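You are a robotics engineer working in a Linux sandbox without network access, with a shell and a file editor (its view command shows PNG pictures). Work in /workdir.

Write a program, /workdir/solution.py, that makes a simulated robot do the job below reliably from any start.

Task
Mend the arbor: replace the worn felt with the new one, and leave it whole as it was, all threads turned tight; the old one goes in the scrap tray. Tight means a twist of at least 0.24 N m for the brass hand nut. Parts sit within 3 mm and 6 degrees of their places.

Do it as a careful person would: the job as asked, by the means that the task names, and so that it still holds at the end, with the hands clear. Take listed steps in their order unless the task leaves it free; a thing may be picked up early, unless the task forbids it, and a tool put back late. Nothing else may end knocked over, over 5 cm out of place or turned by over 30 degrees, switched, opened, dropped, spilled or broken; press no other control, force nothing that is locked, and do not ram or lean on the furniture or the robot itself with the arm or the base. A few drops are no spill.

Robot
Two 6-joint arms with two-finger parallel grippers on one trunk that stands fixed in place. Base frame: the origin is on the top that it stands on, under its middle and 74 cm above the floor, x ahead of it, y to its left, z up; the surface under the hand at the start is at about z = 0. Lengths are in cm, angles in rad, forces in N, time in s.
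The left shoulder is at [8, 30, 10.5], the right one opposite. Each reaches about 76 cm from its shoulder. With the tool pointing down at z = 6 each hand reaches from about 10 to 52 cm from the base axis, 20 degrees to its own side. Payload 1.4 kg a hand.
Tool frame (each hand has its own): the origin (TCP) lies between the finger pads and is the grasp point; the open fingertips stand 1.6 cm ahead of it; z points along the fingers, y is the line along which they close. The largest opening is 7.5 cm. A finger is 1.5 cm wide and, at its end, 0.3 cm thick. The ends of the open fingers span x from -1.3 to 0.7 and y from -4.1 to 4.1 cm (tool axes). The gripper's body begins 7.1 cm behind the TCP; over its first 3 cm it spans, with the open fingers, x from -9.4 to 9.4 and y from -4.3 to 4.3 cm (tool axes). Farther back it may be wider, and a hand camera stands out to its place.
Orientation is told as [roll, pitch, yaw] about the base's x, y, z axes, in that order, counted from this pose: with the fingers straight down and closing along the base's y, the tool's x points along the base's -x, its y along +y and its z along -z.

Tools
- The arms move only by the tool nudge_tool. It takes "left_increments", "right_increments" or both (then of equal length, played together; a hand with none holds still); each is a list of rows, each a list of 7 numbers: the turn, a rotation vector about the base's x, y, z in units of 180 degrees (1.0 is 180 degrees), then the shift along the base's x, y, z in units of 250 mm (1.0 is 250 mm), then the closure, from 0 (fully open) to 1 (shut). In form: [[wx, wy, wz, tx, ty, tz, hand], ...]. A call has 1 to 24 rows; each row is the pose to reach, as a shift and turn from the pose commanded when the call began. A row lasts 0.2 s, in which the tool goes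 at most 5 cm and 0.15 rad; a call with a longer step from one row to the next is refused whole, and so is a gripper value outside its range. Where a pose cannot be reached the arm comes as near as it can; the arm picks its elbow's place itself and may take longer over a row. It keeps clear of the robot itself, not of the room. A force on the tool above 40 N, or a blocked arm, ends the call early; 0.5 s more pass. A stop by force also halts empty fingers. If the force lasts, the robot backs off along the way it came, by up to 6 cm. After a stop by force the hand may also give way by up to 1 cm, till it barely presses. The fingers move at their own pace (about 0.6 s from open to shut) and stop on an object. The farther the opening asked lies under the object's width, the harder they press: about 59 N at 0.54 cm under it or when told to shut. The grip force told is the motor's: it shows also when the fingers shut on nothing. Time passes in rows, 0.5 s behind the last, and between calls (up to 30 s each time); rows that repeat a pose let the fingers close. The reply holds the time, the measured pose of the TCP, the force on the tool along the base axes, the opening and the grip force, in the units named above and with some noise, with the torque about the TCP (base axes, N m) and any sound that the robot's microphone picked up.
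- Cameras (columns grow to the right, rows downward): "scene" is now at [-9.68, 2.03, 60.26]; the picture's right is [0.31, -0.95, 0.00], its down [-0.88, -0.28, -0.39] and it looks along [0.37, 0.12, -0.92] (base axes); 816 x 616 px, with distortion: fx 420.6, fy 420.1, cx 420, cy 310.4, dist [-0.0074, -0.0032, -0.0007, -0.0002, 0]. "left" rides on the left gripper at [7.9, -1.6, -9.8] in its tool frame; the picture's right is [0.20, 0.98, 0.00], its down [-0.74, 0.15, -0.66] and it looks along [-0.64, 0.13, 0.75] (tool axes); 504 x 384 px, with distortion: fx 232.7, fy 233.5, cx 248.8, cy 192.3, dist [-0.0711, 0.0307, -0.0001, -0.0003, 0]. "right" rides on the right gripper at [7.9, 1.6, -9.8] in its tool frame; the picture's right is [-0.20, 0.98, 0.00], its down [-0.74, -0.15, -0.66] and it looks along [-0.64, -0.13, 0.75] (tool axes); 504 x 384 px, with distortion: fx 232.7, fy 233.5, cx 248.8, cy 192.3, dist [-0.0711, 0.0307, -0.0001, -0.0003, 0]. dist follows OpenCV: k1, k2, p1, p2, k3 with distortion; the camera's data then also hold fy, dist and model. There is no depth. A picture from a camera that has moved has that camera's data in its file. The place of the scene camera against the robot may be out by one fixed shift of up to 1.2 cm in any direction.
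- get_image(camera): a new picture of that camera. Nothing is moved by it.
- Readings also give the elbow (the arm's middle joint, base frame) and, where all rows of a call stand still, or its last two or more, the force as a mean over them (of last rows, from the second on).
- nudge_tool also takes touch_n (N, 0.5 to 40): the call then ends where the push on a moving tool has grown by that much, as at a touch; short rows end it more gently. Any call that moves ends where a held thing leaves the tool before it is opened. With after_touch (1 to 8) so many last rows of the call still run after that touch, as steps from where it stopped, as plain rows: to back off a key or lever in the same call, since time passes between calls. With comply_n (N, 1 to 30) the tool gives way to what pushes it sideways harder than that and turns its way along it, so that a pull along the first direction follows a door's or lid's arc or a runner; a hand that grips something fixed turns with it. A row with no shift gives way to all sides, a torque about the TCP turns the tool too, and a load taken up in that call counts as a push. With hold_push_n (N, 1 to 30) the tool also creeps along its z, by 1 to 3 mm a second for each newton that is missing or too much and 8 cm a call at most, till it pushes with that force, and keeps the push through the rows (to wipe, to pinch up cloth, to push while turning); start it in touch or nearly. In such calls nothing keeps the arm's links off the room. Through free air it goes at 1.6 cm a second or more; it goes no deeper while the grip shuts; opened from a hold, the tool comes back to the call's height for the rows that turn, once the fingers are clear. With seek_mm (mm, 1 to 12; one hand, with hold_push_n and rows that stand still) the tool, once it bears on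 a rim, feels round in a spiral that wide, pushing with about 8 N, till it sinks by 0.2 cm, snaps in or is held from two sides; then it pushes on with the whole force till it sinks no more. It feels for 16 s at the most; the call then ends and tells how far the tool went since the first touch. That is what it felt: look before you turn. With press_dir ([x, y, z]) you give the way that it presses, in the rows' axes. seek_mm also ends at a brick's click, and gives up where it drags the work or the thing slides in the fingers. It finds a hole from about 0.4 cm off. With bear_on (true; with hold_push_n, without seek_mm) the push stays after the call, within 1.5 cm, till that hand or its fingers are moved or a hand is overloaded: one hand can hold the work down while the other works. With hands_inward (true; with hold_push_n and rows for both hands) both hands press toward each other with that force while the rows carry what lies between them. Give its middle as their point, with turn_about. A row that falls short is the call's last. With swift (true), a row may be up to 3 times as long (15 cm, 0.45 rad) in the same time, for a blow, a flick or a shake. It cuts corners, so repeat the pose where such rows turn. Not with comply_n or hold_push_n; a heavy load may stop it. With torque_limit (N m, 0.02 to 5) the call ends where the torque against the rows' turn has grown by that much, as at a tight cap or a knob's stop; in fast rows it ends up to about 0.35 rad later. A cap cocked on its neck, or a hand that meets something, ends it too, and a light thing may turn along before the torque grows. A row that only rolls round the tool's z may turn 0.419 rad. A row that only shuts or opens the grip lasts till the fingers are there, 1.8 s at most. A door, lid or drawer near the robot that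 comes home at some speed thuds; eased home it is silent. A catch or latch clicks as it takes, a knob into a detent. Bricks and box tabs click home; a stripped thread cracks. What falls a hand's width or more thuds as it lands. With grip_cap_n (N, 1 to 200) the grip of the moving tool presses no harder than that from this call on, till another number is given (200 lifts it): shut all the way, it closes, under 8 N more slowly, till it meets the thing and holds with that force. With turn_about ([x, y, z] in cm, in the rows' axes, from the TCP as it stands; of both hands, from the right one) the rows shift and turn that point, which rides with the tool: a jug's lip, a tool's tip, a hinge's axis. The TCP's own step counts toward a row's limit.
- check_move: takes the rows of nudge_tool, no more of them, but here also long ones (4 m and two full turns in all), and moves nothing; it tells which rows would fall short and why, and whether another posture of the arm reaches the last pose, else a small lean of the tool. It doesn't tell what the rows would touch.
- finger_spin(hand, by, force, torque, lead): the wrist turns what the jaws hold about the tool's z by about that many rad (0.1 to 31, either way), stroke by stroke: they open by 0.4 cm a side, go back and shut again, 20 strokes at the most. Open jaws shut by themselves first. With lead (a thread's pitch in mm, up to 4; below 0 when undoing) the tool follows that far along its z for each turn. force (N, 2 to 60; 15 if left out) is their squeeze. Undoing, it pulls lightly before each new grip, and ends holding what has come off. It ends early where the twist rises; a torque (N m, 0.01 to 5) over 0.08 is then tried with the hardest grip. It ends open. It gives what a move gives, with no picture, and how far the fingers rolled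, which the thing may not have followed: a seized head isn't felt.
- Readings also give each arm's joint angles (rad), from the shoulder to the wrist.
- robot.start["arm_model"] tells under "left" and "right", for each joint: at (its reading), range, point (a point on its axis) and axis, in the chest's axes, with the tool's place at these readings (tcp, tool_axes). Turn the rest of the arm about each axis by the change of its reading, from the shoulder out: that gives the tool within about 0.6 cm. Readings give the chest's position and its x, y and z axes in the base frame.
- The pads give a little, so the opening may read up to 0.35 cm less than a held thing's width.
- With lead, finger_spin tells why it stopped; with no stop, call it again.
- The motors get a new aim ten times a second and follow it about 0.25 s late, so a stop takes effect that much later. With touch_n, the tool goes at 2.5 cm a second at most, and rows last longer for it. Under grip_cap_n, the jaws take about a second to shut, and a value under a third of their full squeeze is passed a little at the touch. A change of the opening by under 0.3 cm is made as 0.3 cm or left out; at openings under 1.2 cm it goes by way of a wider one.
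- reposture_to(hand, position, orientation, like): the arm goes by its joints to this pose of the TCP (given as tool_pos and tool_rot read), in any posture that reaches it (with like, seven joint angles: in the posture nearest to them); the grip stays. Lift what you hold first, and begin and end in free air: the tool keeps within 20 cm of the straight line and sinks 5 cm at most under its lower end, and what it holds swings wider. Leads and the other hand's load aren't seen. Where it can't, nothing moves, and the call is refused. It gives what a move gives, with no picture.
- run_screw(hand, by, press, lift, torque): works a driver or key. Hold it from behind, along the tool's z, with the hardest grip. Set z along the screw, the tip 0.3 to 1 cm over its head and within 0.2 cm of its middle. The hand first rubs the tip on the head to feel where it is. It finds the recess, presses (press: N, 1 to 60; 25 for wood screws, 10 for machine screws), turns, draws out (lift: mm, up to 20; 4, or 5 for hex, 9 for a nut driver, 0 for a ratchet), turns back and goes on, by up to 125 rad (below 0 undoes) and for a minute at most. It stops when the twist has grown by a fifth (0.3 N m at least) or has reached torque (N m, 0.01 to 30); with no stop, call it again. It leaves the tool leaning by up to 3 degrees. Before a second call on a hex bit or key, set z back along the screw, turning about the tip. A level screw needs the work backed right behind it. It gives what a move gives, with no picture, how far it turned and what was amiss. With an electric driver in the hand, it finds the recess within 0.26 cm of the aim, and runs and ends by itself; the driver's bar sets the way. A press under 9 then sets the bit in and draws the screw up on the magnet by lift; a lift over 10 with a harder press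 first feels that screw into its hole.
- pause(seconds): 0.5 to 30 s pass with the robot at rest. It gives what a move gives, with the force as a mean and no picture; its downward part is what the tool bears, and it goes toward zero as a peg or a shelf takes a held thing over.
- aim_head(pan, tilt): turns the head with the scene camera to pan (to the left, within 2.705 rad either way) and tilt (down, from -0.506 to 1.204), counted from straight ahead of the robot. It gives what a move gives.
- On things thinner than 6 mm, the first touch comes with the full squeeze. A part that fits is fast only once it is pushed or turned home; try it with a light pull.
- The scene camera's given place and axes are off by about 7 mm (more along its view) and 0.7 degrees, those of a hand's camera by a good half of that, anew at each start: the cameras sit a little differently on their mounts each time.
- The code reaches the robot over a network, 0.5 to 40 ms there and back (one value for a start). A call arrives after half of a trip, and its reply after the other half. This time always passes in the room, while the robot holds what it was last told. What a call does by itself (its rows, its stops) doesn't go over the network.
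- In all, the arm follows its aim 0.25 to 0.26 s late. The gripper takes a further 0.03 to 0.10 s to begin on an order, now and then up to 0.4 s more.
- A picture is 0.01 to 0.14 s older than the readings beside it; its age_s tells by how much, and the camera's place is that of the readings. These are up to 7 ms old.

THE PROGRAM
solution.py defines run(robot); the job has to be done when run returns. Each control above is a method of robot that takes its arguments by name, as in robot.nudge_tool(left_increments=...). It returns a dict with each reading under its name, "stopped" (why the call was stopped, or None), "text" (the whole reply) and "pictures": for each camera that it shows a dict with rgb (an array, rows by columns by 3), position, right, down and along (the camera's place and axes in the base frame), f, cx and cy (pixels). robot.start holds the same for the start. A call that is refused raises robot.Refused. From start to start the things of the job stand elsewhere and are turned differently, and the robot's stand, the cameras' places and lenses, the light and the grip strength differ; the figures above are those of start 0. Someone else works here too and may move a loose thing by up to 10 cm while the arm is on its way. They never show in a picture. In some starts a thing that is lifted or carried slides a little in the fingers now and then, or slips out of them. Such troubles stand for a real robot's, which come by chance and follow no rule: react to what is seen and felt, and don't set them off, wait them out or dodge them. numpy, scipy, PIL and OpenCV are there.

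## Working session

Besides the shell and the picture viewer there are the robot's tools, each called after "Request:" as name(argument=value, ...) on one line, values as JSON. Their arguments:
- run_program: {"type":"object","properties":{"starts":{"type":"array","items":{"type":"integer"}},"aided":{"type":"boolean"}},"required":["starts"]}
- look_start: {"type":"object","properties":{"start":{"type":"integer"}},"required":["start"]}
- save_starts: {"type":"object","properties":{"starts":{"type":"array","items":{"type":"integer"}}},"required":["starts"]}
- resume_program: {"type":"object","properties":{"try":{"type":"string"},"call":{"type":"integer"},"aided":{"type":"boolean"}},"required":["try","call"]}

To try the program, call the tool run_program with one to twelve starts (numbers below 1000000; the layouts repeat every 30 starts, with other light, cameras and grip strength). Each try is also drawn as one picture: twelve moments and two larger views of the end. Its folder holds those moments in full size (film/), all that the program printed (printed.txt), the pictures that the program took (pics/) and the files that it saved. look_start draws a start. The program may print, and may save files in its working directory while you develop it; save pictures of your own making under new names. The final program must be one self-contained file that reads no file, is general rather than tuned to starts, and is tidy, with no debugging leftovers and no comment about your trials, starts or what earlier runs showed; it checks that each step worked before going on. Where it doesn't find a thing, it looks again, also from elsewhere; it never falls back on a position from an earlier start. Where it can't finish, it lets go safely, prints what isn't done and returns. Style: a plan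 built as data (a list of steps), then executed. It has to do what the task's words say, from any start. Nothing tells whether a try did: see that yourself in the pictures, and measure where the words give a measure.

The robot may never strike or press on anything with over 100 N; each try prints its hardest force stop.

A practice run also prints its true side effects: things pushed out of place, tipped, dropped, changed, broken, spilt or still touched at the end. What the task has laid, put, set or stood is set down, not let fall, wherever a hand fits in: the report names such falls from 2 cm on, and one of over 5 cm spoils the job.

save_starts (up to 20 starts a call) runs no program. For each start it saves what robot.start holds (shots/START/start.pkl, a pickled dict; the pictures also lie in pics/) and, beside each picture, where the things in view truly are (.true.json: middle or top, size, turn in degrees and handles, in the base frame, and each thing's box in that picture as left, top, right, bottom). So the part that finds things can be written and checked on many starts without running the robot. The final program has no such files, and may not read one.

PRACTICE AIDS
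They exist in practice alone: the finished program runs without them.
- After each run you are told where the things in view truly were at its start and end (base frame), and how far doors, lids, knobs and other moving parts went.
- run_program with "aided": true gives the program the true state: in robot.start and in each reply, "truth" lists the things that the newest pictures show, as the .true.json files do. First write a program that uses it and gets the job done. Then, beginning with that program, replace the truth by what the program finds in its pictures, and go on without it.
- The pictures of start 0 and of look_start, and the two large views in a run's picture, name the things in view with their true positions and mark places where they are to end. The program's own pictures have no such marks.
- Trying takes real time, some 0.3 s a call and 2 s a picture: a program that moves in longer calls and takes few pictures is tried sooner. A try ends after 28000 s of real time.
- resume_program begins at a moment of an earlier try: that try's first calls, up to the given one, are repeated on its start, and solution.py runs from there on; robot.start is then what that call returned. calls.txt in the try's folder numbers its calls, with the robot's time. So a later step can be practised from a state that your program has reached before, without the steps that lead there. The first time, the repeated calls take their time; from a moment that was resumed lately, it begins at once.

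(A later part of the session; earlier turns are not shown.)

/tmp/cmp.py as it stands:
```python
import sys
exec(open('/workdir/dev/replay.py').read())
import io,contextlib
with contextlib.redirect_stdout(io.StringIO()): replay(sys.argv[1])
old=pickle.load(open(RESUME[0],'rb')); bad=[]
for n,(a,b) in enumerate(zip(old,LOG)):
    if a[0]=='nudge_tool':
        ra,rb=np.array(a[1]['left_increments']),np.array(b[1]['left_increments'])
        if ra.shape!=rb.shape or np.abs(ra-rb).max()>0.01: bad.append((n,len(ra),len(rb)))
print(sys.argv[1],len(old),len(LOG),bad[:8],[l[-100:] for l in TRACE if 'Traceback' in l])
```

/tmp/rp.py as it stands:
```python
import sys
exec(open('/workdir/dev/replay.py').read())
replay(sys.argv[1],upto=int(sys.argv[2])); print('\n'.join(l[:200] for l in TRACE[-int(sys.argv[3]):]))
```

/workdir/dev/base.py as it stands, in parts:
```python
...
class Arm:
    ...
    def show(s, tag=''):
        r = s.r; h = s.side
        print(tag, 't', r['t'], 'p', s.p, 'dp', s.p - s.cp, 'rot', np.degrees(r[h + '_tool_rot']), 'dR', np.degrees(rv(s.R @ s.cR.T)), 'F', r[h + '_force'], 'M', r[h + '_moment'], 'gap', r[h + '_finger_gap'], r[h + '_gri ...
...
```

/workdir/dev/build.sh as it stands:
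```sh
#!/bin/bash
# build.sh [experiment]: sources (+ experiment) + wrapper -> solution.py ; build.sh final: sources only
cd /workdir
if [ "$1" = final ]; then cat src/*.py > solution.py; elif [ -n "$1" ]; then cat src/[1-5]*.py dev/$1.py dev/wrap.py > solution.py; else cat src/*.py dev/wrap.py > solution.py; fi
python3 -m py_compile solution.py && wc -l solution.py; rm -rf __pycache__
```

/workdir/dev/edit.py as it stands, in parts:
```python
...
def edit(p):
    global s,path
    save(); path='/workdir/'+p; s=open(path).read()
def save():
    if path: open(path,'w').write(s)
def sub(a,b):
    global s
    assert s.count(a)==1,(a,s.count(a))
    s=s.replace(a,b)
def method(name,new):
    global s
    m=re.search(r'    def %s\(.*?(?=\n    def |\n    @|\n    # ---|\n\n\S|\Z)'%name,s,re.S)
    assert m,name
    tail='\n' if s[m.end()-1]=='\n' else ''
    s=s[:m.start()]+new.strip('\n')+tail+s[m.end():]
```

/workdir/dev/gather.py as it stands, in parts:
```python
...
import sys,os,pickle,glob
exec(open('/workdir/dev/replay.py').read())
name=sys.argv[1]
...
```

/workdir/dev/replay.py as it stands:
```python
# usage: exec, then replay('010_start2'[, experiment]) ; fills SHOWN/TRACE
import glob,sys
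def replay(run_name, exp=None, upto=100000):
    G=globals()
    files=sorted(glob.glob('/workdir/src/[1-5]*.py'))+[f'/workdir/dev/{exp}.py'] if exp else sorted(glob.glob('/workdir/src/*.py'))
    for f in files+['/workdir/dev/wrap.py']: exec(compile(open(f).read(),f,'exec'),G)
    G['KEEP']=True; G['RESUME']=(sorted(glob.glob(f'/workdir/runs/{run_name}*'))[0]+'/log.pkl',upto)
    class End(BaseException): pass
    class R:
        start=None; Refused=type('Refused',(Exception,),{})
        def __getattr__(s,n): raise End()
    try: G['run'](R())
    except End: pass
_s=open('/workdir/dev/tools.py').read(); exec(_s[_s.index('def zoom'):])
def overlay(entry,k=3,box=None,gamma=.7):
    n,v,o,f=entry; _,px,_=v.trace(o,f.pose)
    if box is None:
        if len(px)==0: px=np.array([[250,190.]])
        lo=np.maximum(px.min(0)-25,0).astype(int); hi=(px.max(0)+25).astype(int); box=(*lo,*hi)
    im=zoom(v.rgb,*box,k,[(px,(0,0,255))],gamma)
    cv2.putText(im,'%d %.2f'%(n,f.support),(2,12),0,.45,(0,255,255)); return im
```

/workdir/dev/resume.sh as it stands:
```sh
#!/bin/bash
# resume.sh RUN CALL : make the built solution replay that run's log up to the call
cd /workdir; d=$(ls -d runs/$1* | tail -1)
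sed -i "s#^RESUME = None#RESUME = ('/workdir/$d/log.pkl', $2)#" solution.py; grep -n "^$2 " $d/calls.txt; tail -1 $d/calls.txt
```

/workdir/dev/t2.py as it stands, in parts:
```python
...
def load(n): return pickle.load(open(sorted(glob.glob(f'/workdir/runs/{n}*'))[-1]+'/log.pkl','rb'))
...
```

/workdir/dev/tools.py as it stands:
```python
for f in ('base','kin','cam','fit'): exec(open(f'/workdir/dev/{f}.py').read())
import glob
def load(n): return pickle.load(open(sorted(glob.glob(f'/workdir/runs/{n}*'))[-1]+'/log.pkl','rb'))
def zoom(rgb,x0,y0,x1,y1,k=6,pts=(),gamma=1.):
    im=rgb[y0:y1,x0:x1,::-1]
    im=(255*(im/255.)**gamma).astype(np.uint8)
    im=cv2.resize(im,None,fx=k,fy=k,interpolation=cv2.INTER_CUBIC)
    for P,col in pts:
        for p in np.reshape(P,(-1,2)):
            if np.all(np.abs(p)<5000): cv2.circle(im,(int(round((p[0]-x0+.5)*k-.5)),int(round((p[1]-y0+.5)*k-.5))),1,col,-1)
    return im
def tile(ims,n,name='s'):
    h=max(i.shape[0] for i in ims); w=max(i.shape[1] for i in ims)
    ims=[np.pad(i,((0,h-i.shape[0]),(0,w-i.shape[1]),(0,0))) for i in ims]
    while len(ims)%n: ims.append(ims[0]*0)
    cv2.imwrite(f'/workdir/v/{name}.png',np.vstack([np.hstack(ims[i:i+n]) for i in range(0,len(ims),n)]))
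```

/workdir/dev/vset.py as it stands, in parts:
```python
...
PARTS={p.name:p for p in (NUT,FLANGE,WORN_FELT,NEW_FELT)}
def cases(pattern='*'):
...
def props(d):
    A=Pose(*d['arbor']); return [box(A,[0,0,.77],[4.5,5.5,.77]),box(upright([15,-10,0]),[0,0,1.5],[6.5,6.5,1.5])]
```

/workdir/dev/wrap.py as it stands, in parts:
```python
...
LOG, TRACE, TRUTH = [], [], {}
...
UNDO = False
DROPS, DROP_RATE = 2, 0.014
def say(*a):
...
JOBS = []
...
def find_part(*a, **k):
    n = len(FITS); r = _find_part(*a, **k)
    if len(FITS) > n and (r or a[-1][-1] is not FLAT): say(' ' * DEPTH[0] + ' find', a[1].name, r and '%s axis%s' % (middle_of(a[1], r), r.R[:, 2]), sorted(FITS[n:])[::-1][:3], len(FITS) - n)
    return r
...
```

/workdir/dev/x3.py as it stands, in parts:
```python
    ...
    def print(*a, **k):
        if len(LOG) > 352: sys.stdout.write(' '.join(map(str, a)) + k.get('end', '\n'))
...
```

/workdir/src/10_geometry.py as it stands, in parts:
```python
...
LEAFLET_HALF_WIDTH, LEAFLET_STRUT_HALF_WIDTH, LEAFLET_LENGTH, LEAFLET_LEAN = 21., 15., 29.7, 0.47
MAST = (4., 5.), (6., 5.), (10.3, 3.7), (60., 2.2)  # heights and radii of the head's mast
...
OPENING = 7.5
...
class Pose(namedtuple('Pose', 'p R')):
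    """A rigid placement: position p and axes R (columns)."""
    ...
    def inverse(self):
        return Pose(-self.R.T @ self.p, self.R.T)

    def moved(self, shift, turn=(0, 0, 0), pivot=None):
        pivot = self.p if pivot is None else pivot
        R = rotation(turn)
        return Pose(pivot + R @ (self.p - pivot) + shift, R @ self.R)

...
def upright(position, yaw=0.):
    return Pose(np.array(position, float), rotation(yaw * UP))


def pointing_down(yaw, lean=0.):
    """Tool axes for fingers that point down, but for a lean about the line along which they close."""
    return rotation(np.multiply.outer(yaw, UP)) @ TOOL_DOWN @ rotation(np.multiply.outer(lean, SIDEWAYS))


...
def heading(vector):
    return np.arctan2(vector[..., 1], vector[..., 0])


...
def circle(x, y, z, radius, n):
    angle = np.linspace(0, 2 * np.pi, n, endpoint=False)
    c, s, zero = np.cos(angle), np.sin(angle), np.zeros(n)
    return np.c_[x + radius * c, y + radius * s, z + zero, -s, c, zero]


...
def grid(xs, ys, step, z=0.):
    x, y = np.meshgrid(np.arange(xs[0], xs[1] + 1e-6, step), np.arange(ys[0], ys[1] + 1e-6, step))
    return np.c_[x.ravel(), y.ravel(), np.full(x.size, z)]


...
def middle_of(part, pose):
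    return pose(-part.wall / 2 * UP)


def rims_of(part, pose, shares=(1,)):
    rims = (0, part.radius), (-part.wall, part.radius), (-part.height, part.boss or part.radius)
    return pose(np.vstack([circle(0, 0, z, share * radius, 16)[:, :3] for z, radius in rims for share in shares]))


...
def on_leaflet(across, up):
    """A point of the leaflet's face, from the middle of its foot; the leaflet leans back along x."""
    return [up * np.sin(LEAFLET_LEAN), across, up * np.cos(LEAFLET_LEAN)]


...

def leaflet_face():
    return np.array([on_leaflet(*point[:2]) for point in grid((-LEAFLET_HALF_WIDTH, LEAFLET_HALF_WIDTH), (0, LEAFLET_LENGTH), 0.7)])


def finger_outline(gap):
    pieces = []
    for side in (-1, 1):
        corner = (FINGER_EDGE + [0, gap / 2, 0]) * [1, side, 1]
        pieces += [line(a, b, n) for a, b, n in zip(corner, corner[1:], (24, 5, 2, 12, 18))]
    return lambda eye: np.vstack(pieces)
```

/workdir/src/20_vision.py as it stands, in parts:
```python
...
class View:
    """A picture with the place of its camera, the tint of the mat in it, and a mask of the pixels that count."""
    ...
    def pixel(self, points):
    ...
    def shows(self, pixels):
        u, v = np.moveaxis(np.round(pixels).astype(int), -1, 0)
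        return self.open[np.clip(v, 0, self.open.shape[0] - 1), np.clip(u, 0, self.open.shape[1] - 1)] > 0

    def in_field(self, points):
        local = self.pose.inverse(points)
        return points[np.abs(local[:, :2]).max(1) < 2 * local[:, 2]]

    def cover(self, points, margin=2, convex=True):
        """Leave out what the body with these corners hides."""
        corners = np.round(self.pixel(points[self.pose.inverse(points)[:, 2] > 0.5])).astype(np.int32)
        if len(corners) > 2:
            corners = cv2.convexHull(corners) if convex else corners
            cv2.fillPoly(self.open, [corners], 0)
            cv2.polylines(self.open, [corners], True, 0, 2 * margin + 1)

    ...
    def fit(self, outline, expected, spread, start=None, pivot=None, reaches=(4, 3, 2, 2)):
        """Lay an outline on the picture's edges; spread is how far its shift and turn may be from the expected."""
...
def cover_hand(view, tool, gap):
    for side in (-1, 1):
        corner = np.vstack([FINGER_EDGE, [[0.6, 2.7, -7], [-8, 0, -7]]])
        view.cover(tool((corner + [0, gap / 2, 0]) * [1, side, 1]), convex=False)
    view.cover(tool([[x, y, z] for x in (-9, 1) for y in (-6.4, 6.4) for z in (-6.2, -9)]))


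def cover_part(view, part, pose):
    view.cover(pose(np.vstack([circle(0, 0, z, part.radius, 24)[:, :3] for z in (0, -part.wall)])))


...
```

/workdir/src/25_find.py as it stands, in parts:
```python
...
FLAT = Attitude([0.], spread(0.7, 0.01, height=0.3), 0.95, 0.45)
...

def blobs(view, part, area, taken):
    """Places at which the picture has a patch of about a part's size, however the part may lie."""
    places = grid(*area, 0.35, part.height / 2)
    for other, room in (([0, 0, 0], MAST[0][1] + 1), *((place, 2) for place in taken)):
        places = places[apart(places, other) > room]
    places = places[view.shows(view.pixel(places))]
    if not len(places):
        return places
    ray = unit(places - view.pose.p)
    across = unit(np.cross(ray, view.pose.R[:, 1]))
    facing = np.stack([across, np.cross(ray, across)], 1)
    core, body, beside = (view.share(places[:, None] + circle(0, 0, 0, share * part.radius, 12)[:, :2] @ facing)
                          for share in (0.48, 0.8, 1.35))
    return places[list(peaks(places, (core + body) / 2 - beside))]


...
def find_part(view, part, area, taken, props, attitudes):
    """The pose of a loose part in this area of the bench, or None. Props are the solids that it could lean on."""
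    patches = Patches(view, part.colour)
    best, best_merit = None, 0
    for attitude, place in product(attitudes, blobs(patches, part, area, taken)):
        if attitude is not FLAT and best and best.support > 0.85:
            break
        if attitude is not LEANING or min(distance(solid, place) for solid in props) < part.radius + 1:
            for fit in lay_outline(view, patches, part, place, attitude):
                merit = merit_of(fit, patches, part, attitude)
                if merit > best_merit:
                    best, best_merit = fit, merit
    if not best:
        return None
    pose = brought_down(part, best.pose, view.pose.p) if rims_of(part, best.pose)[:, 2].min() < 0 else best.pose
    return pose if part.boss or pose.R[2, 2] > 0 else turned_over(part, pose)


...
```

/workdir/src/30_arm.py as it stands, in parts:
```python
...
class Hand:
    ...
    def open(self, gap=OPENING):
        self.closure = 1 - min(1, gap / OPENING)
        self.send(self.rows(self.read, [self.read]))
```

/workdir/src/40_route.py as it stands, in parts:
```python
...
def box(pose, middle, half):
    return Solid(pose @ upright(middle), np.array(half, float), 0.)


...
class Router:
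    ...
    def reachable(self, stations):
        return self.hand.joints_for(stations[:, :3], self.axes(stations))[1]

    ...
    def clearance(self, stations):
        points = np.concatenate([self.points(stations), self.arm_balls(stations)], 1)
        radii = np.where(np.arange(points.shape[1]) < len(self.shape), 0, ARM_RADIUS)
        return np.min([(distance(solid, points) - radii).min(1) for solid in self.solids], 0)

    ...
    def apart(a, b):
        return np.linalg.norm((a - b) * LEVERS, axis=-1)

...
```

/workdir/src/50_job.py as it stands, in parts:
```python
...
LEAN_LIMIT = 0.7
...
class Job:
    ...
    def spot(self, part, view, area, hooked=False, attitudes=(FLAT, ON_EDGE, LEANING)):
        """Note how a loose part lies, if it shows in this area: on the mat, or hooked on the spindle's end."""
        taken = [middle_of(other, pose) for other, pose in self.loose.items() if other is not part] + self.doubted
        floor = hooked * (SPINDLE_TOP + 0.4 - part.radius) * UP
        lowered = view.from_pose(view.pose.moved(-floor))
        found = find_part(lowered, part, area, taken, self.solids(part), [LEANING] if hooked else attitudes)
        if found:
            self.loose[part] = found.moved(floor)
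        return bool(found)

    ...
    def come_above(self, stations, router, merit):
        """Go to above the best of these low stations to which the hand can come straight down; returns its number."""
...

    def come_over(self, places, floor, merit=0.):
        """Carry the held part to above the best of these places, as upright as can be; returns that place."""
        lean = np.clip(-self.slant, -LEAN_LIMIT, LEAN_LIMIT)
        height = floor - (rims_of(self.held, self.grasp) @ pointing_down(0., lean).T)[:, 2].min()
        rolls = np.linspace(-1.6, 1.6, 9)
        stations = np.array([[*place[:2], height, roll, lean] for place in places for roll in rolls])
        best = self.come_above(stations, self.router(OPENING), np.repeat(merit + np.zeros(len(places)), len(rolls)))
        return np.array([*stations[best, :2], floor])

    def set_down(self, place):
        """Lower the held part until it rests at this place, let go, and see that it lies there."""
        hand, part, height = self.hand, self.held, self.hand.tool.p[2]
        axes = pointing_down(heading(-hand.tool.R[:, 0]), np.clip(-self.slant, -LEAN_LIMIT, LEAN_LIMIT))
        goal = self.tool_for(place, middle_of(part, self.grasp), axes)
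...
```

```bash
cd /workdir; cat > /tmp/strip.py <<'E'
exec(open('/workdir/dev/vset.py').read())
import collections
S=collections.Counter(); LEAF={}
def face(low): return np.array([on_leaflet(*p[:2]) for p in grid((-21,21),(low,29.7),.7)])
k=0
for pat in sys.argv[1:]:
  for run_,d,v0,lying in cases(pat):
    A=Pose(*d['arbor']); to_mine=upright(A.p,(heading(A.R[:,0])+np.pi/2)%np.pi-np.pi/2)@upright([-19,-7,0])
    if run_ not in LEAF:
        T=pickle.load(open(f'/workdir/runs/{run_}/log.pkl','rb'))[0][2]['truth']; t=[t for t in T if t['name']=='leaflet' and t['centre'][1]<40][0]
        yaw=np.radians(t['yaw']+90); LEAF[run_]=to_mine@upright([*t['centre'][:2],0],yaw)@upright([-9.45,0,0])
    L=LEAF[run_]
    k+=1
    vs=[]
    for low in (0,4.2):
        v=View(d['picture'],v0.pose,v0.mat)
        if d['cam']=='left': cover_hand(v,Pose(*d['tool']),d['gap'])
        v.cover(v.in_field(L(face(low))))
        v.cover(A(np.vstack([circle(0,0,z,2.9,12)[:,:3] for z in (2,13)])))
        if d['held']: cover_part(v,PARTS[d['held']],Pose(*d['tool'])@Pose(*d['grasp']))
        vs.append(v)
    if (vs[1].open-vs[0].open).sum()<1500 or (k%3 and d['cam']=='left' and not d['loose']): continue
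    if k%2 and d['held']: continue
    board=L.moved(0,LEAFLET_LEAN*L.R[:,1]); pr=props(d)+[box(board,[.3,0,0],[1.1,21.3,29.7])]
    area=((L.p[0]-9,42),(-24,41))
    for part in PARTS.values():
        res=[]
        for v in vs:
            f=find_part(v,part,area,[],pr,(FLAT,))
            t=d['truth'].get(part.name)
            res.append('-' if f is None else 'true' if t and apart(middle_of(part,f),to_mine(np.array(t['centre'])))<2 else 'false')
        S[(part.name,*res)]+=1
        if res[0]!=res[1]: print(run_,d['n'],d['cam'],part.name,res,f and L.inverse(middle_of(part,f)))
print(sorted(S.items()))
E
(timeout 560 python3 /tmp/strip.py '060_start201[0-5]' > /tmp/s1.out &  timeout 560 python3 /tmp/strip.py '060_start201[6-9]' '060_start202*' > /tmp/s2.out; wait); tail -n 25 /tmp/s1.out /tmp/s2.out | cut -c1-900
```

```text
==> /tmp/s1.out <==
060_start2013 132 left steel flange ['-', 'false'] [ 5.14 12.88  0.59]
060_start2013 137 left steel flange ['-', 'false'] [ 5.07 12.74  0.59]
060_start2013 204 left steel flange ['-', 'false'] [ 5.08 13.73  0.59]
060_start2013 206 left steel flange ['-', 'false'] [ 4.91 13.74  0.59]
060_start2013 245 left steel flange ['-', 'false'] [  1.99 -19.77   0.73]
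060_start2013 247 left steel flange ['-', 'false'] [  4.23 -20.85   0.62]
060_start2013 309 left steel flange ['-', 'false'] [ 4.69 14.06  0.6 ]
060_start2013 360 left new felt ['-', 'false'] [ 2.4  13.26  1.28]
060_start2013 488 left steel flange ['-', 'false'] [ 4.25 13.95  0.59]
060_start2014 93 left steel flange ['-', 'false'] [  1.64 -19.33   0.59]
060_start2014 93 left new felt ['-', 'false'] [ 2.22 13.59  1.28]
060_start2014 149 left steel flange ['-', 'false'] [ 4.21 12.51  0.59]
060_start2014 159 left steel flange ['-', 'false'] [ 4.33 13.95  0.59]
060_start2014 247 left new felt ['-', 'false'] [ 2.4  13.74  1.31]
060_start2014 274 left steel flange ['-', 'false'] [ 6.49 13.64  0.61]
060_start2014 282 left steel flange ['-', 'false'] [ 6.52 13.85  0.59]
060_start2014 296 left new felt ['-', 'false'] [ 2.95 13.51  1.28]
060_start2014 330 left new felt ['-', 'false'] [ 2.78 13.4   1.3 ]
060_start2014 383 left steel flange ['-', 'false'] [ 2.52 13.31  0.59]
060_start2014 399 left steel flange ['-', 'false'] [  1.59 -19.94   0.59]
060_start2015 121 left steel flange ['-', 'false'] [ 3.91 14.09  0.59]
060_start2015 123 left steel flange ['-', 'false'] [ 3.94 14.    0.59]
060_start2015 193 left steel flange ['-', 'false'] [ 4.6  13.64  0.61]
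060_start2015 203 left steel flange ['-', 'false'] [ 4.54 13.68  0.65]
[(('brass hand nut', '-', '-'), 454), (('brass hand nut', 'true', 'true'), 21), (('new felt', '-', '-'), 456), (('new felt', '-', 'false'), 7), (('new felt', 'true', 'true'), 12), (('steel flange', '-', '-'), 400), (('steel flange', '-', 'false'), 26), (('steel flange', 'true', 'true'), 49), (('worn felt', '-', '-'), 475)]

==> /tmp/s2.out <==Traceback (most recent call last):
  File "/tmp/strip.py", line 7, in <module>
    for run_,d,v0,lying in cases(pat):
                           ~~~~~^^^^^
  File "<string>", line 10, in cases
EOFError: Ran out of input
```

```bash
cd /workdir; ls -la /tmp/views/060* | awk '$5<1000{print $9}' | xargs -r rm; cat > /tmp/e.py <<'E'
exec(open('/workdir/dev/edit.py').read())
edit('src/10_geometry.py')
sub("""def leaflet_face():
    return np.array([on_leaflet(*point[:2]) for point in grid((-LEAFLET_HALF_WIDTH, LEAFLET_HALF_WIDTH), (0, LEAFLET_LENGTH), 0.7)])
""","""def leaflet_face():
    \"\"\"Points all over the face, but for a strip at its foot against which a loose part may show.\"\"\"
    points = grid((-LEAFLET_HALF_WIDTH, LEAFLET_HALF_WIDTH), (4.2, LEAFLET_LENGTH), 0.7)
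    return np.array([on_leaflet(*point[:2]) for point in points])


def under_leaflet():
    \"\"\"The places on the bench at which the parts printed on that strip seem to lie.\"\"\"
    return grid((2.2, 10), (-LEAFLET_HALF_WIDTH, LEAFLET_HALF_WIDTH), 2.1)
""")
save()
edit('src/50_job.py')
sub("""        taken = [middle_of(other, pose) for other, pose in self.loose.items() if other is not part] + self.doubted
""","""        others = [middle_of(other, pose) for other, pose in self.loose.items() if other is not part]
        taken = [*others, *self.doubted, *self.leaflet(under_leaflet())]
""")
save()
E
python3 /tmp/e.py; sed -i 's/f=find_part(v,part,area,\[\],pr,(FLAT,))/f=find_part(v,part,area,list(L(under_leaflet())) if v is vs[1] else [],pr,(FLAT,))/' /tmp/strip.py
(timeout 560 python3 /tmp/strip.py '060_start201[0-5]' > /tmp/s1.out &  timeout 560 python3 /tmp/strip.py '060_start201[6-9]' '057_start200[0-4]' > /tmp/s2.out; wait); tail -n 12 /tmp/s1.out /tmp/s2.out | cut -c1-900
```

```text
==> /tmp/s1.out <==
060_start2013 241 left steel flange ['-', 'false'] [1.5  8.34 0.59]
060_start2013 245 left steel flange ['-', 'false'] [  2.31 -15.05   0.59]
060_start2013 247 left steel flange ['-', 'false'] [  4.23 -20.85   0.62]
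060_start2014 93 left new felt ['-', 'false'] [ 2.22 13.59  1.28]
[(('brass hand nut', '-', '-'), 454), (('brass hand nut', 'true', 'true'), 21), (('new felt', '-', '-'), 462), (('new felt', '-', 'false'), 1), (('new felt', 'true', 'true'), 12), (('steel flange', '-', '-'), 423), (('steel flange', '-', 'false'), 3), (('steel flange', 'true', 'true'), 49), (('worn felt', '-', '-'), 475)]

==> /tmp/s2.out <==Traceback (most recent call last):
  File "/tmp/strip.py", line 7, in <module>
    for run_,d,v0,lying in cases(pat):
                           ~~~~~^^^^^
  File "<string>", line 10, in cases
EOFError: Ran out of input
```

```bash
cd /workdir; for f in /tmp/views/060*.pkl; do python3 -c "import pickle,sys;pickle.load(open('$f','rb'))" 2>/dev/null || rm $f; done; cat > /tmp/e.py <<'E'
exec(open('/workdir/dev/edit.py').read())
edit('src/25_find.py')
sub("""def blobs(view, part, area, taken):""","""def is_free(places, taken):
    return np.all([apart(places, other) > 2 for other in taken], 0)


def blobs(view, part, area, taken):""")
sub("""    for other, room in (([0, 0, 0], MAST[0][1] + 1), *((place, 2) for place in taken)):
        places = places[apart(places, other) > room]
    places = places[view.shows(view.pixel(places))]
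""","""    places = places[is_free(places, taken) & (apart(places, [0, 0, 0]) > MAST[0][1] + 1) & view.shows(view.pixel(places))]
""")
sub("""                if merit > best_merit:
""","""                if merit > best_merit and is_free(middle_of(part, fit.pose), taken):
""")
save()
E
python3 /tmp/e.py
(timeout 560 python3 /tmp/strip.py '060_start201[0-5]' > /tmp/s1.out &  timeout 560 python3 /tmp/strip.py '060_start201[6-9]' '057_start200[0-4]' > /tmp/s2.out; wait); tail -n 12 /tmp/s1.out /tmp/s2.out | cut -c1-900
```

```text
==> /tmp/s1.out <==
[(('brass hand nut', '-', '-'), 454), (('brass hand nut', 'true', 'true'), 21), (('new felt', '-', '-'), 463), (('new felt', 'true', 'true'), 12), (('steel flange', '-', '-'), 426), (('steel flange', 'true', 'true'), 49), (('worn felt', '-', '-'), 475)]

==> /tmp/s2.out <==
[(('brass hand nut', '-', '-'), 485), (('new felt', '-', '-'), 450), (('new felt', 'true', 'true'), 35), (('steel flange', '-', '-'), 431), (('steel flange', 'true', 'true'), 54), (('worn felt', '-', '-'), 480), (('worn felt', 'true', 'true'), 5)]
```

```bash
cd /workdir; python3 /tmp/rp.py 060_start2016 257 2 | tail -2; sed -i 's/^DROPS, DROP_RATE = 2,/DROPS, DROP_RATE = 0,/' dev/wrap.py; dev/build.sh; dev/resume.sh 060_start2016 257; sed -n 258,261p runs/060_start2016/calls.txt;  grep -c DROPPED runs/060_start2016/trace.txt; grep -n "pick_up new\|come_to_pick =\|find new\|grasp \[\|pic left \[('new\|set_down\|twist_nut\|ease" runs/060_start2013/trace.txt | sed -n '/pick_up new/,$p' | cut -c1-130 | awk '!/find new/ || NR%3==0' | head -60
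```

```text
   #256 t411 n1 d [0. 0. 0.] w0.00 -> [20.15 13.29 15.2 ] yaw0.522 F [-0.5, 0.5, -0.3] Mz 0.01 gap 4.94
  #257 t412 n1 d [0. 0. 0.] w0.00 -> [20.16 13.3  15.2 ] yaw0.522 F [-0.8, 0.2, -1.2] Mz -0.01 gap 7.5
1803 solution.py
257:257 410.3 s nudge_tool
377 553.7 s nudge_tool
258 411.2 s nudge_tool
259 412.1 s nudge_tool
260 412.1 s get_image
261 413.0 s get_image
2
413:pick_up new felt
419: come_to_pick = ([12.49 15.03  2.2   0.51 -0.35],1.80)
422:   find new felt [13.12 14.81  1.29] axis[-0.  0.  1.] [(0.98, 118), (0.17, 118)] 2
434:   #229 pic left [('new f', [12.9, 14.8, 6.6], 0)]
437:  grasp [-0.62  0.   -0.23] tilt[-19.5  -0. ] [(0.84, 86), (0.83, 86)]
444:  #232 pic left [('new f', [7.9, 9.2, 6.7], 1)]
447: set_down [ 8. 10.  0.]
452:   #237 pic left [('new f', [8.1, 9.7, 1.3], 0)]
454:pick_up new felt
460: come_to_pick = ([ 7.79 10.2   2.22  0.71 -0.35],1.80)
465:   find new felt [8.03 9.73 1.36] axis[-0.    0.01  1.  ] [(0.97, 118), (0.16, 118), (0.13, 117)] 3
475:   #251 pic left [('new f', [8.1, 9.8, 6.5], 1)]
478:  grasp [-0.59 -0.   -0.28] tilt[-19.1   0. ] [(0.87, 86), (0.86, 86)]
485:  #254 pic left [('new f', [7.7, 9.2, 6.5], 1)]
488: set_down [ 8. 10.  0.]
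493:   #259 pic left [('new f', [8.2, 9.7, 1.3], 0)]
495:pick_up new felt
501: come_to_pick = ([ 8.61 10.05  2.21 -1.12 -0.35],1.80)
506:   find new felt [8.16 9.81 1.32] axis[-0. -0.  1.] [(0.92, 118), (0.19, 117), (0.15, 120)] 3
516:   #273 pic left [('new f', [8.2, 9.6, 6.5], 0)]
519:  grasp [-0.65  0.   -0.2 ] tilt[-19.5   0. ] [(0.91, 86), (0.87, 86)]
526:  #276 pic left [('new f', [7.5, 9.4, 6.8], 0)]
529: set_down [ 8. 10.  0.]
534:   #281 pic left [('new f', [8.3, 9.8, 1.3], 0)]
536:pick_up new felt
542: come_to_pick = ([ 8.19 10.13  3.32  0.2   0.  ],0.80)
547:   find new felt [8.28 9.93 1.39] axis[-0.  0.  1.] [(0.96, 117)] 1
557:   #295 pic left [('new f', [8.4, 9.7, 5.5], 0)]
560:  grasp [-0.22 -0.01  0.68] tilt[ 0.4 -0. ] [(0.93, 95), (0.93, 95)]
564:    #297 pic left [('new f', [18.5, 6.8, 14.7], 1)]
567:   grasp [-0.17  0.    1.4 ] tilt[ 0.4 -0. ] [(0.91, 101), (0.74, 100)]
570:    #299 pic left [('new f', [19.4, 7.0, 15.0], 2)]
573:   grasp [-0.17  0.    1.4 ] tilt[ 0.3 -0.1] [(0.9, 101), (0.75, 100)]
576:    #301 pic left [('new f', [19.2, 7.0, 14.9], 2)]
579:   grasp [-0.17  0.01  1.4 ] tilt[ 0.3 -0.1] [(0.89, 101), (0.74, 99)]
582:    #303 pic left [('new f', [18.9, 7.1, 15.0], 2)]
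585:   grasp [-0.17  0.01  1.4 ] tilt[ 0.3 -0.1] [(0.9, 101), (0.76, 99)]
588:   #305 pic left [('new f', [19.0, 7.1, 14.0], 2)]
591:  grasp [-0.17  0.01  1.4 ] tilt[ 0.2 -0.1] [(0.92, 101), (0.76, 99)]
596:  #309 pic left [('new f', [19.0, 7.0, 9.7], 0)]
606: come_to_pick = ([29.08 -1.67  2.03 -0.61  0.  ],0.85)
628:  grasp [-0.23  0.02  0.59] tilt[-0.1 -0. ] [(0.97, 87), (0.97, 87)]
635:   grasp [-0.25  0.03  0.61] tilt[-0.1 -0. ] [(0.97, 87), (0.97, 87)]
641:   grasp [-0.24  0.03  0.6 ] tilt[-0. -0.] [(0.9, 87), (0.9, 87)]
647:   grasp [-0.25  0.03  0.62] tilt[-0. -0.] [(0.86, 87), (0.86, 87)]
653:  grasp [-0.25  0.03  0.61] tilt[ 0. -0.] [(0.93, 87), (0.92, 87)]
668: come_to_pick = ([21.79 19.93  2.05  1.02  0.  ],1.45)
686:  grasp [-0.29  0.01  0.2 ] tilt[ 0.2 -0. ] [(0.93, 76), (0.93, 76)]
693:   grasp [-0.32  0.02  0.23] tilt[ 0.3 -0. ] [(0.92, 76), (0.95, 76)]
699:   grasp [-0.34  0.03  0.26] tilt[ 0.3 -0. ] [(0.96, 75), (0.97, 75)]
705:   grasp [-0.34  0.03  0.26] tilt[ 0.3 -0. ] [(0.95, 75), (0.95, 75)]
711:   grasp [-0.35  0.03  0.27] tilt[ 0.3 -0. ] [(0.93, 75), (0.95, 75)]
717:   grasp [-0.33  0.03  0.25] tilt[ 0.4 -0. ] [(0.91, 75), (0.92, 76)]
724:  grasp [-0.33  0.03  0.26] tilt[ 0.4 -0. ] [(0.97, 76), (0.97, 76)]
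848:   #442 pic left [('new f', [19.0, 7.0, 9.6], 0), ('steel', [19.0, 7.0, 11.4], 0), ('brass', [19.0, 7.0, 12.9], 0)]
857:twist_nut 0.65 0.90 0.70
876:twist_nut = True
877:twist_nut -0.42 -1.20 0.35
929:twist_nut = False
930:twist_nut 0.60 0.00 0.70
```

Request:
resume_program(try="060_start2016", call=259, aided=true)

```text
start 2016: the program ran to its end; ended at 727 s after 167 calls; force stops 0; side effects: none; picture: runs/061_start2016/film.png
truly, at the start (base frame, cm): new felt middle [26.2, 25.4, 1.3], turned -79.0 degrees; steel flange middle [19.0, 7.0, 11.5], turned -90.0 degrees; brass hand nut middle [19.0, 7.0, 12.9], turned -90.0 degrees; worn felt middle [19.0, 7.0, 9.7], turned -90.0 degrees; tray top [15.0, -10.0, 0.4], turned -90.0 degrees; gauge holder middle [23.0, 50.0, 2.4], turned -90.0 degrees; black clamp knob middle [9.0, 45.0, 1.1], turned 90.0 degrees; leaflet middle [45.1, 4.1, 13.3], turned -86.0 degrees; blue gauge arm middle [10.4, 53.0, 1.2], turned -86.0 degrees; scrap tray middle [15.0, -10.0, 1.5], turned -90.0 degrees; leaflet middle [41.9, 68.0, 13.3], turned -90.0 degrees; granite gauge stand middle [18.0, 68.0, 9.1], turned -90.0 degrees
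truly, at the end (base frame, cm): new felt middle [19.0, 7.0, 9.6], turned -70.0 degrees; steel flange middle [19.0, 7.0, 11.4], turned -77.0 degrees; brass hand nut middle [19.0, 7.0, 12.9], turned -138.0 degrees; worn felt middle [15.3, -9.9, 1.7], turned -108.0 degrees; tray top [15.0, -10.0, 0.4], turned -90.0 degrees; leaflet middle [45.3, 4.1, 13.3], turned -87.0 degrees; gauge holder middle [23.0, 50.0, 2.4], turned -90.0 degrees; black clamp knob middle [9.0, 45.0, 1.1], turned 90.0 degrees; scrap tray middle [15.0, -10.0, 1.5], turned -90.0 degrees; blue gauge arm middle [10.4, 53.0, 1.2], turned -86.0 degrees
unscrew the nut and lay it aside: the part slipped out of the fingers
unscrew the nut and lay it aside: the part slipped out of the fingers
unscrew the nut and lay it aside: the part slipped out of the fingers
screw the nut down: the part slipped out of the fingers
screw the nut down: the part slipped out of the fingers
screw the nut down: the brass hand nut is not where it should be
The arbor is mended.
calls 425 real 291 cpu 30 troubles ['TROUBLE in come_above the part slipped out of the fingers []', 'TROUBLE in turn_nut the part slipped out of the fingers []', 'TROUBLE in come_above the part slipped out of the fingers []', 'TROUBLE in travel the part slipped out of the fingers []', 'TROUBLE in grip the part slipped out of the fingers []', 'TROUBLE in steer the brass hand nut is not where it should be []']
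```

```bash
cd /workdir; grep -c "felt lies slanted\|flange lies slanted" runs/0{44,49,50,56,57,60}_*/printed.txt | grep -v ":0"; cat > /tmp/e.py <<'E'
exec(open('/workdir/dev/edit.py').read())
edit('src/50_job.py')
method('come_over', '''    def come_over(self, places, floor, merit=0.):
        """Carry the held part, as upright as can be, to above the best of these places; returns that place.

        Better are those at which a hand that points straight down has room to take it again.
        """
        router, lean = self.router(OPENING), np.clip(-self.slant, -LEAN_LIMIT, LEAN_LIMIT)
        height = floor - (rims_of(self.held, self.grasp) @ pointing_down(0., lean).T)[:, 2].min()
        rolls = np.linspace(-1.6, 1.6, 9)
        stations = np.array([[*place[:2], height, roll, lean] for place in places for roll in rolls])
        room = router.clearance(stations * [1, 1, 1, 1, 0]).reshape(len(places), -1).max(1)
        best = self.come_above(stations, router, np.repeat(merit + 4 * np.minimum(room, 0.6), len(rolls)))
        return np.array([*stations[best, :2], floor])
''')
save()
E
cat > /tmp/o6.py <<'E'
exec(open('/workdir/dev/replay.py').read())
replay('060_start2013',upto=229)
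job=JOBS[0]; print(job.loose.keys(), [p.p for p in job.loose.values()], job.leaflet.p)
print('\n'.join(l[:150] for l in TRACE[-4:]))
ro=job.router(OPENING)
for pl in ((8,10),(13.1,14.8),(9,12),(28,22),(28,12),(20,28)):
    st=np.array([[*pl,2.3,r,0] for r in np.linspace(-1.6,1.6,9)]); print(pl,ro.clearance(st),ro.reachable(st)*1)
E
python3 /tmp/o6.py | tail -11
```

```text
runs/044_start7/printed.txt:1
runs/049_start3/printed.txt:1
runs/050_start13/printed.txt:1
runs/057_start2004/printed.txt:1
runs/060_start2013/printed.txt:3
dict_keys([Part(name='brass hand nut', colour=Colour(tint=(-0.2, 0.38, -0.68), tolerance=(1.1, 0.2, 0.38)), radius=1.825, height=1.9, wall=1.38, boss=1.16, hole=0.63, seat=12.0, grip_depth=1.45, soft=False), Part(name='steel flange', colour=Colour(tint=(0.3, 0.17, 0.125), tolerance=(1.3, 0.09, 0.09)), radius=2.135, height=1.1, wall=1.03, boss=0, hole=0.625, seat=10.9, grip_depth=0.85, soft=False), Part(name='worn felt', colour=Colour(tint=(-0.95, 0.22, 0.0), tolerance=(0.8, 0.12, 0.12)), radius=2.91, height=2.5, wall=2.44, boss=0, hole=0.64, seat=8.4, grip_depth=1.8, soft=True)]) [array([21.93, 20.  ,  1.9 ]), array([29.08, -1.82,  1.28]), array([14.76, -9.8 ,  3.38])] [36.97  3.03  0.  ]
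  grasp [-0.62  0.   -0.23] tilt[-19.5  -0. ] [(0.84, 86), (0.83, 86)]
recover . new felt
 come_over array 0.00 array
  come_above array . array
(8, 10) [-2.29 -2.58 -1.27 -1.14 -1.08 -0.17 -0.38  0.3  -0.35] [1 1 1 1 1 1 1 1 1]
(13.1, 14.8) [-0.7  -0.7  -0.04 -0.92 -1.34 -1.14 -0.9  -0.04 -0.7 ] [1 1 1 1 1 1 1 1 1]
(9, 12) [-0.15 -0.54  0.48  0.68  0.58 -0.91  0.25 -0.05 -0.9 ] [1 1 1 1 1 1 1 1 1]
(28, 22) [0.4  0.17 0.36 0.92 1.1  1.62 0.9  1.18 1.49] [1 1 1 1 1 1 1 1 1]
(28, 12) [-0.74 -0.9   0.29  0.52  0.96  1.34 -0.73 -1.16  1.37] [1 1 1 1 1 1 1 1 1]
(20, 28) [ 2.29  2.59  1.09 -2.41 -1.96  0.52  2.26  2.59  2.29] [1 1 1 1 1 1 1 1 1]
```

```bash
cd /workdir; sed -i 's/4 \* np.minimum(room, 0.6), len/4 * np.minimum(room, 1.), len/' /tmp/e.py; python3 /tmp/e.py; sed -i 's/^print(sys.argv\[1\],len(old),len(LOG),bad\[:8\].*/print(sys.argv[1],len(old),len(LOG),bad[:3],[l.strip() for l in TRACE if "come_over =" in l][:6],[l.strip()[12:] for l in open(RESUME[0].replace("log.pkl","trace.txt")) if "come_over =" in l][:6])/' /tmp/cmp.py; (ls runs | grep "^060") | timeout 570 xargs -P 2 -n 1 python3 /tmp/cmp.py | sed "s/come_over = //g; s/  */ /g; s/'//g"
```

```text
060_start2011 372 372 [] [[ 6. 11. 0.], [26. 24. 0.], [26. 24. 0.], [15.23 -9.58 0.4 ]] [[ 6. 11. 0.], [26. 24. 0.], [26. 24. 0.], [15.23 -9.58 0.4 ]]
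060_start2010 448 205 [(108, 22, 15), (110, 3, 3), (111, 5, 6)] [[ 6. 10. 0.], [27. 25. 0.], [ 4. 12. 0.]] [[ 7. 10. 0.], [27. 25. 0.], [ 8. 12. 0.], [15.27 -9.66 0.4 ]]
060_start2012 414 414 [] [[16. 19. 0.], [29. -2. 0.], [15.13 -9.89 0.4 ]] [[16. 19. 0.], [29. -2. 0.], [15.13 -9.89 0.4 ]]
060_start2013 703 703 [(231, 20, 19), (233, 4, 4), (234, 5, 8)] [[22. 20. 0.], [22. 20. 0.], [29. 16. 0.], [29. -2. 0.], [15.15 -9.99 0.4 ], [ 6. 11. 0.]] [[22. 20. 0.], [22. 20. 0.], [29. 16. 0.], [29. -2. 0.], [15.15 -9.99 0.4 ], [ 8. 10. 0.]]
060_start2015 333 333 [(110, 14, 15), (112, 4, 4), (113, 5, 9)] [[17. 19. 0.], [ 4. 11. 0.], [14.54 -9.74 0.4 ]] [[17. 19. 0.], [ 6. 10. 0.], [14.54 -9.74 0.4 ]]
060_start2016 376 166 [(160, 12, 17), (162, 4, 18), (163, 4, 24)] [[17. 19. 0.], [28. -3. 0.]] [[17. 19. 0.], [ 6. 12. 0.], [15.2 -9.77 0.4 ]]
060_start2017 364 364 [] [[18. 20. 0.], [26. 19. 0.], [ 15.75 -10.25 0.4 ]] [[18. 20. 0.], [26. 19. 0.], [ 15.75 -10.25 0.4 ]]
060_start2014 413 413 [(130, 21, 24), (132, 4, 4), (133, 4, 7)] [[13. 17. 0.], [ 6. 10. 0.], [25. 29. 0.], [ 15.06 -10.05 0.4 ]] [[13. 17. 0.], [ 7. 11. 0.], [25. 29. 0.], [ 15.06 -10.05 0.4 ]]
060_start2019 518 101 [(93, 22, 9), (95, 3, 8), (96, 4, 24)] [[16. 19. 0.]] [[ 8. 12. 0.], [15. 19. 0.], [14.95 -9.94 0.4 ]]
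060_start2018 526 526 [] [[20. 20. 0.], [19. 29. 0.], [14.68 -9.91 0.4 ]] [[20. 20. 0.], [19. 29. 0.], [14.68 -9.91 0.4 ]]
060_start2021 370 370 [] [[ 6. 11. 0.], [28. -3. 0.], [15.19 -9.79 0.4 ]] [[ 6. 11. 0.], [28. -3. 0.], [15.19 -9.79 0.4 ]]
060_start2020 401 401 [] [[16. 19. 0.], [ 6. 11. 0.], [15.12 -9.83 0.4 ], [17. 20. 0.], [19. 21. 0.]] [[16. 19. 0.], [ 6. 11. 0.], [15.12 -9.83 0.4 ], [17. 20. 0.], [19. 21. 0.]]
```

```bash
cd /workdir; sed -i 's/^DROPS, DROP_RATE = 0,/DROPS, DROP_RATE = 2,/' dev/wrap.py; dev/build.sh; grep "^RESUME\|^DROPS" solution.py; rm -rf /tmp/src_062; cp -r src /tmp/src_062
```

```text
1807 solution.py
RESUME = None
DROPS, DROP_RATE = 2, 0.014
```

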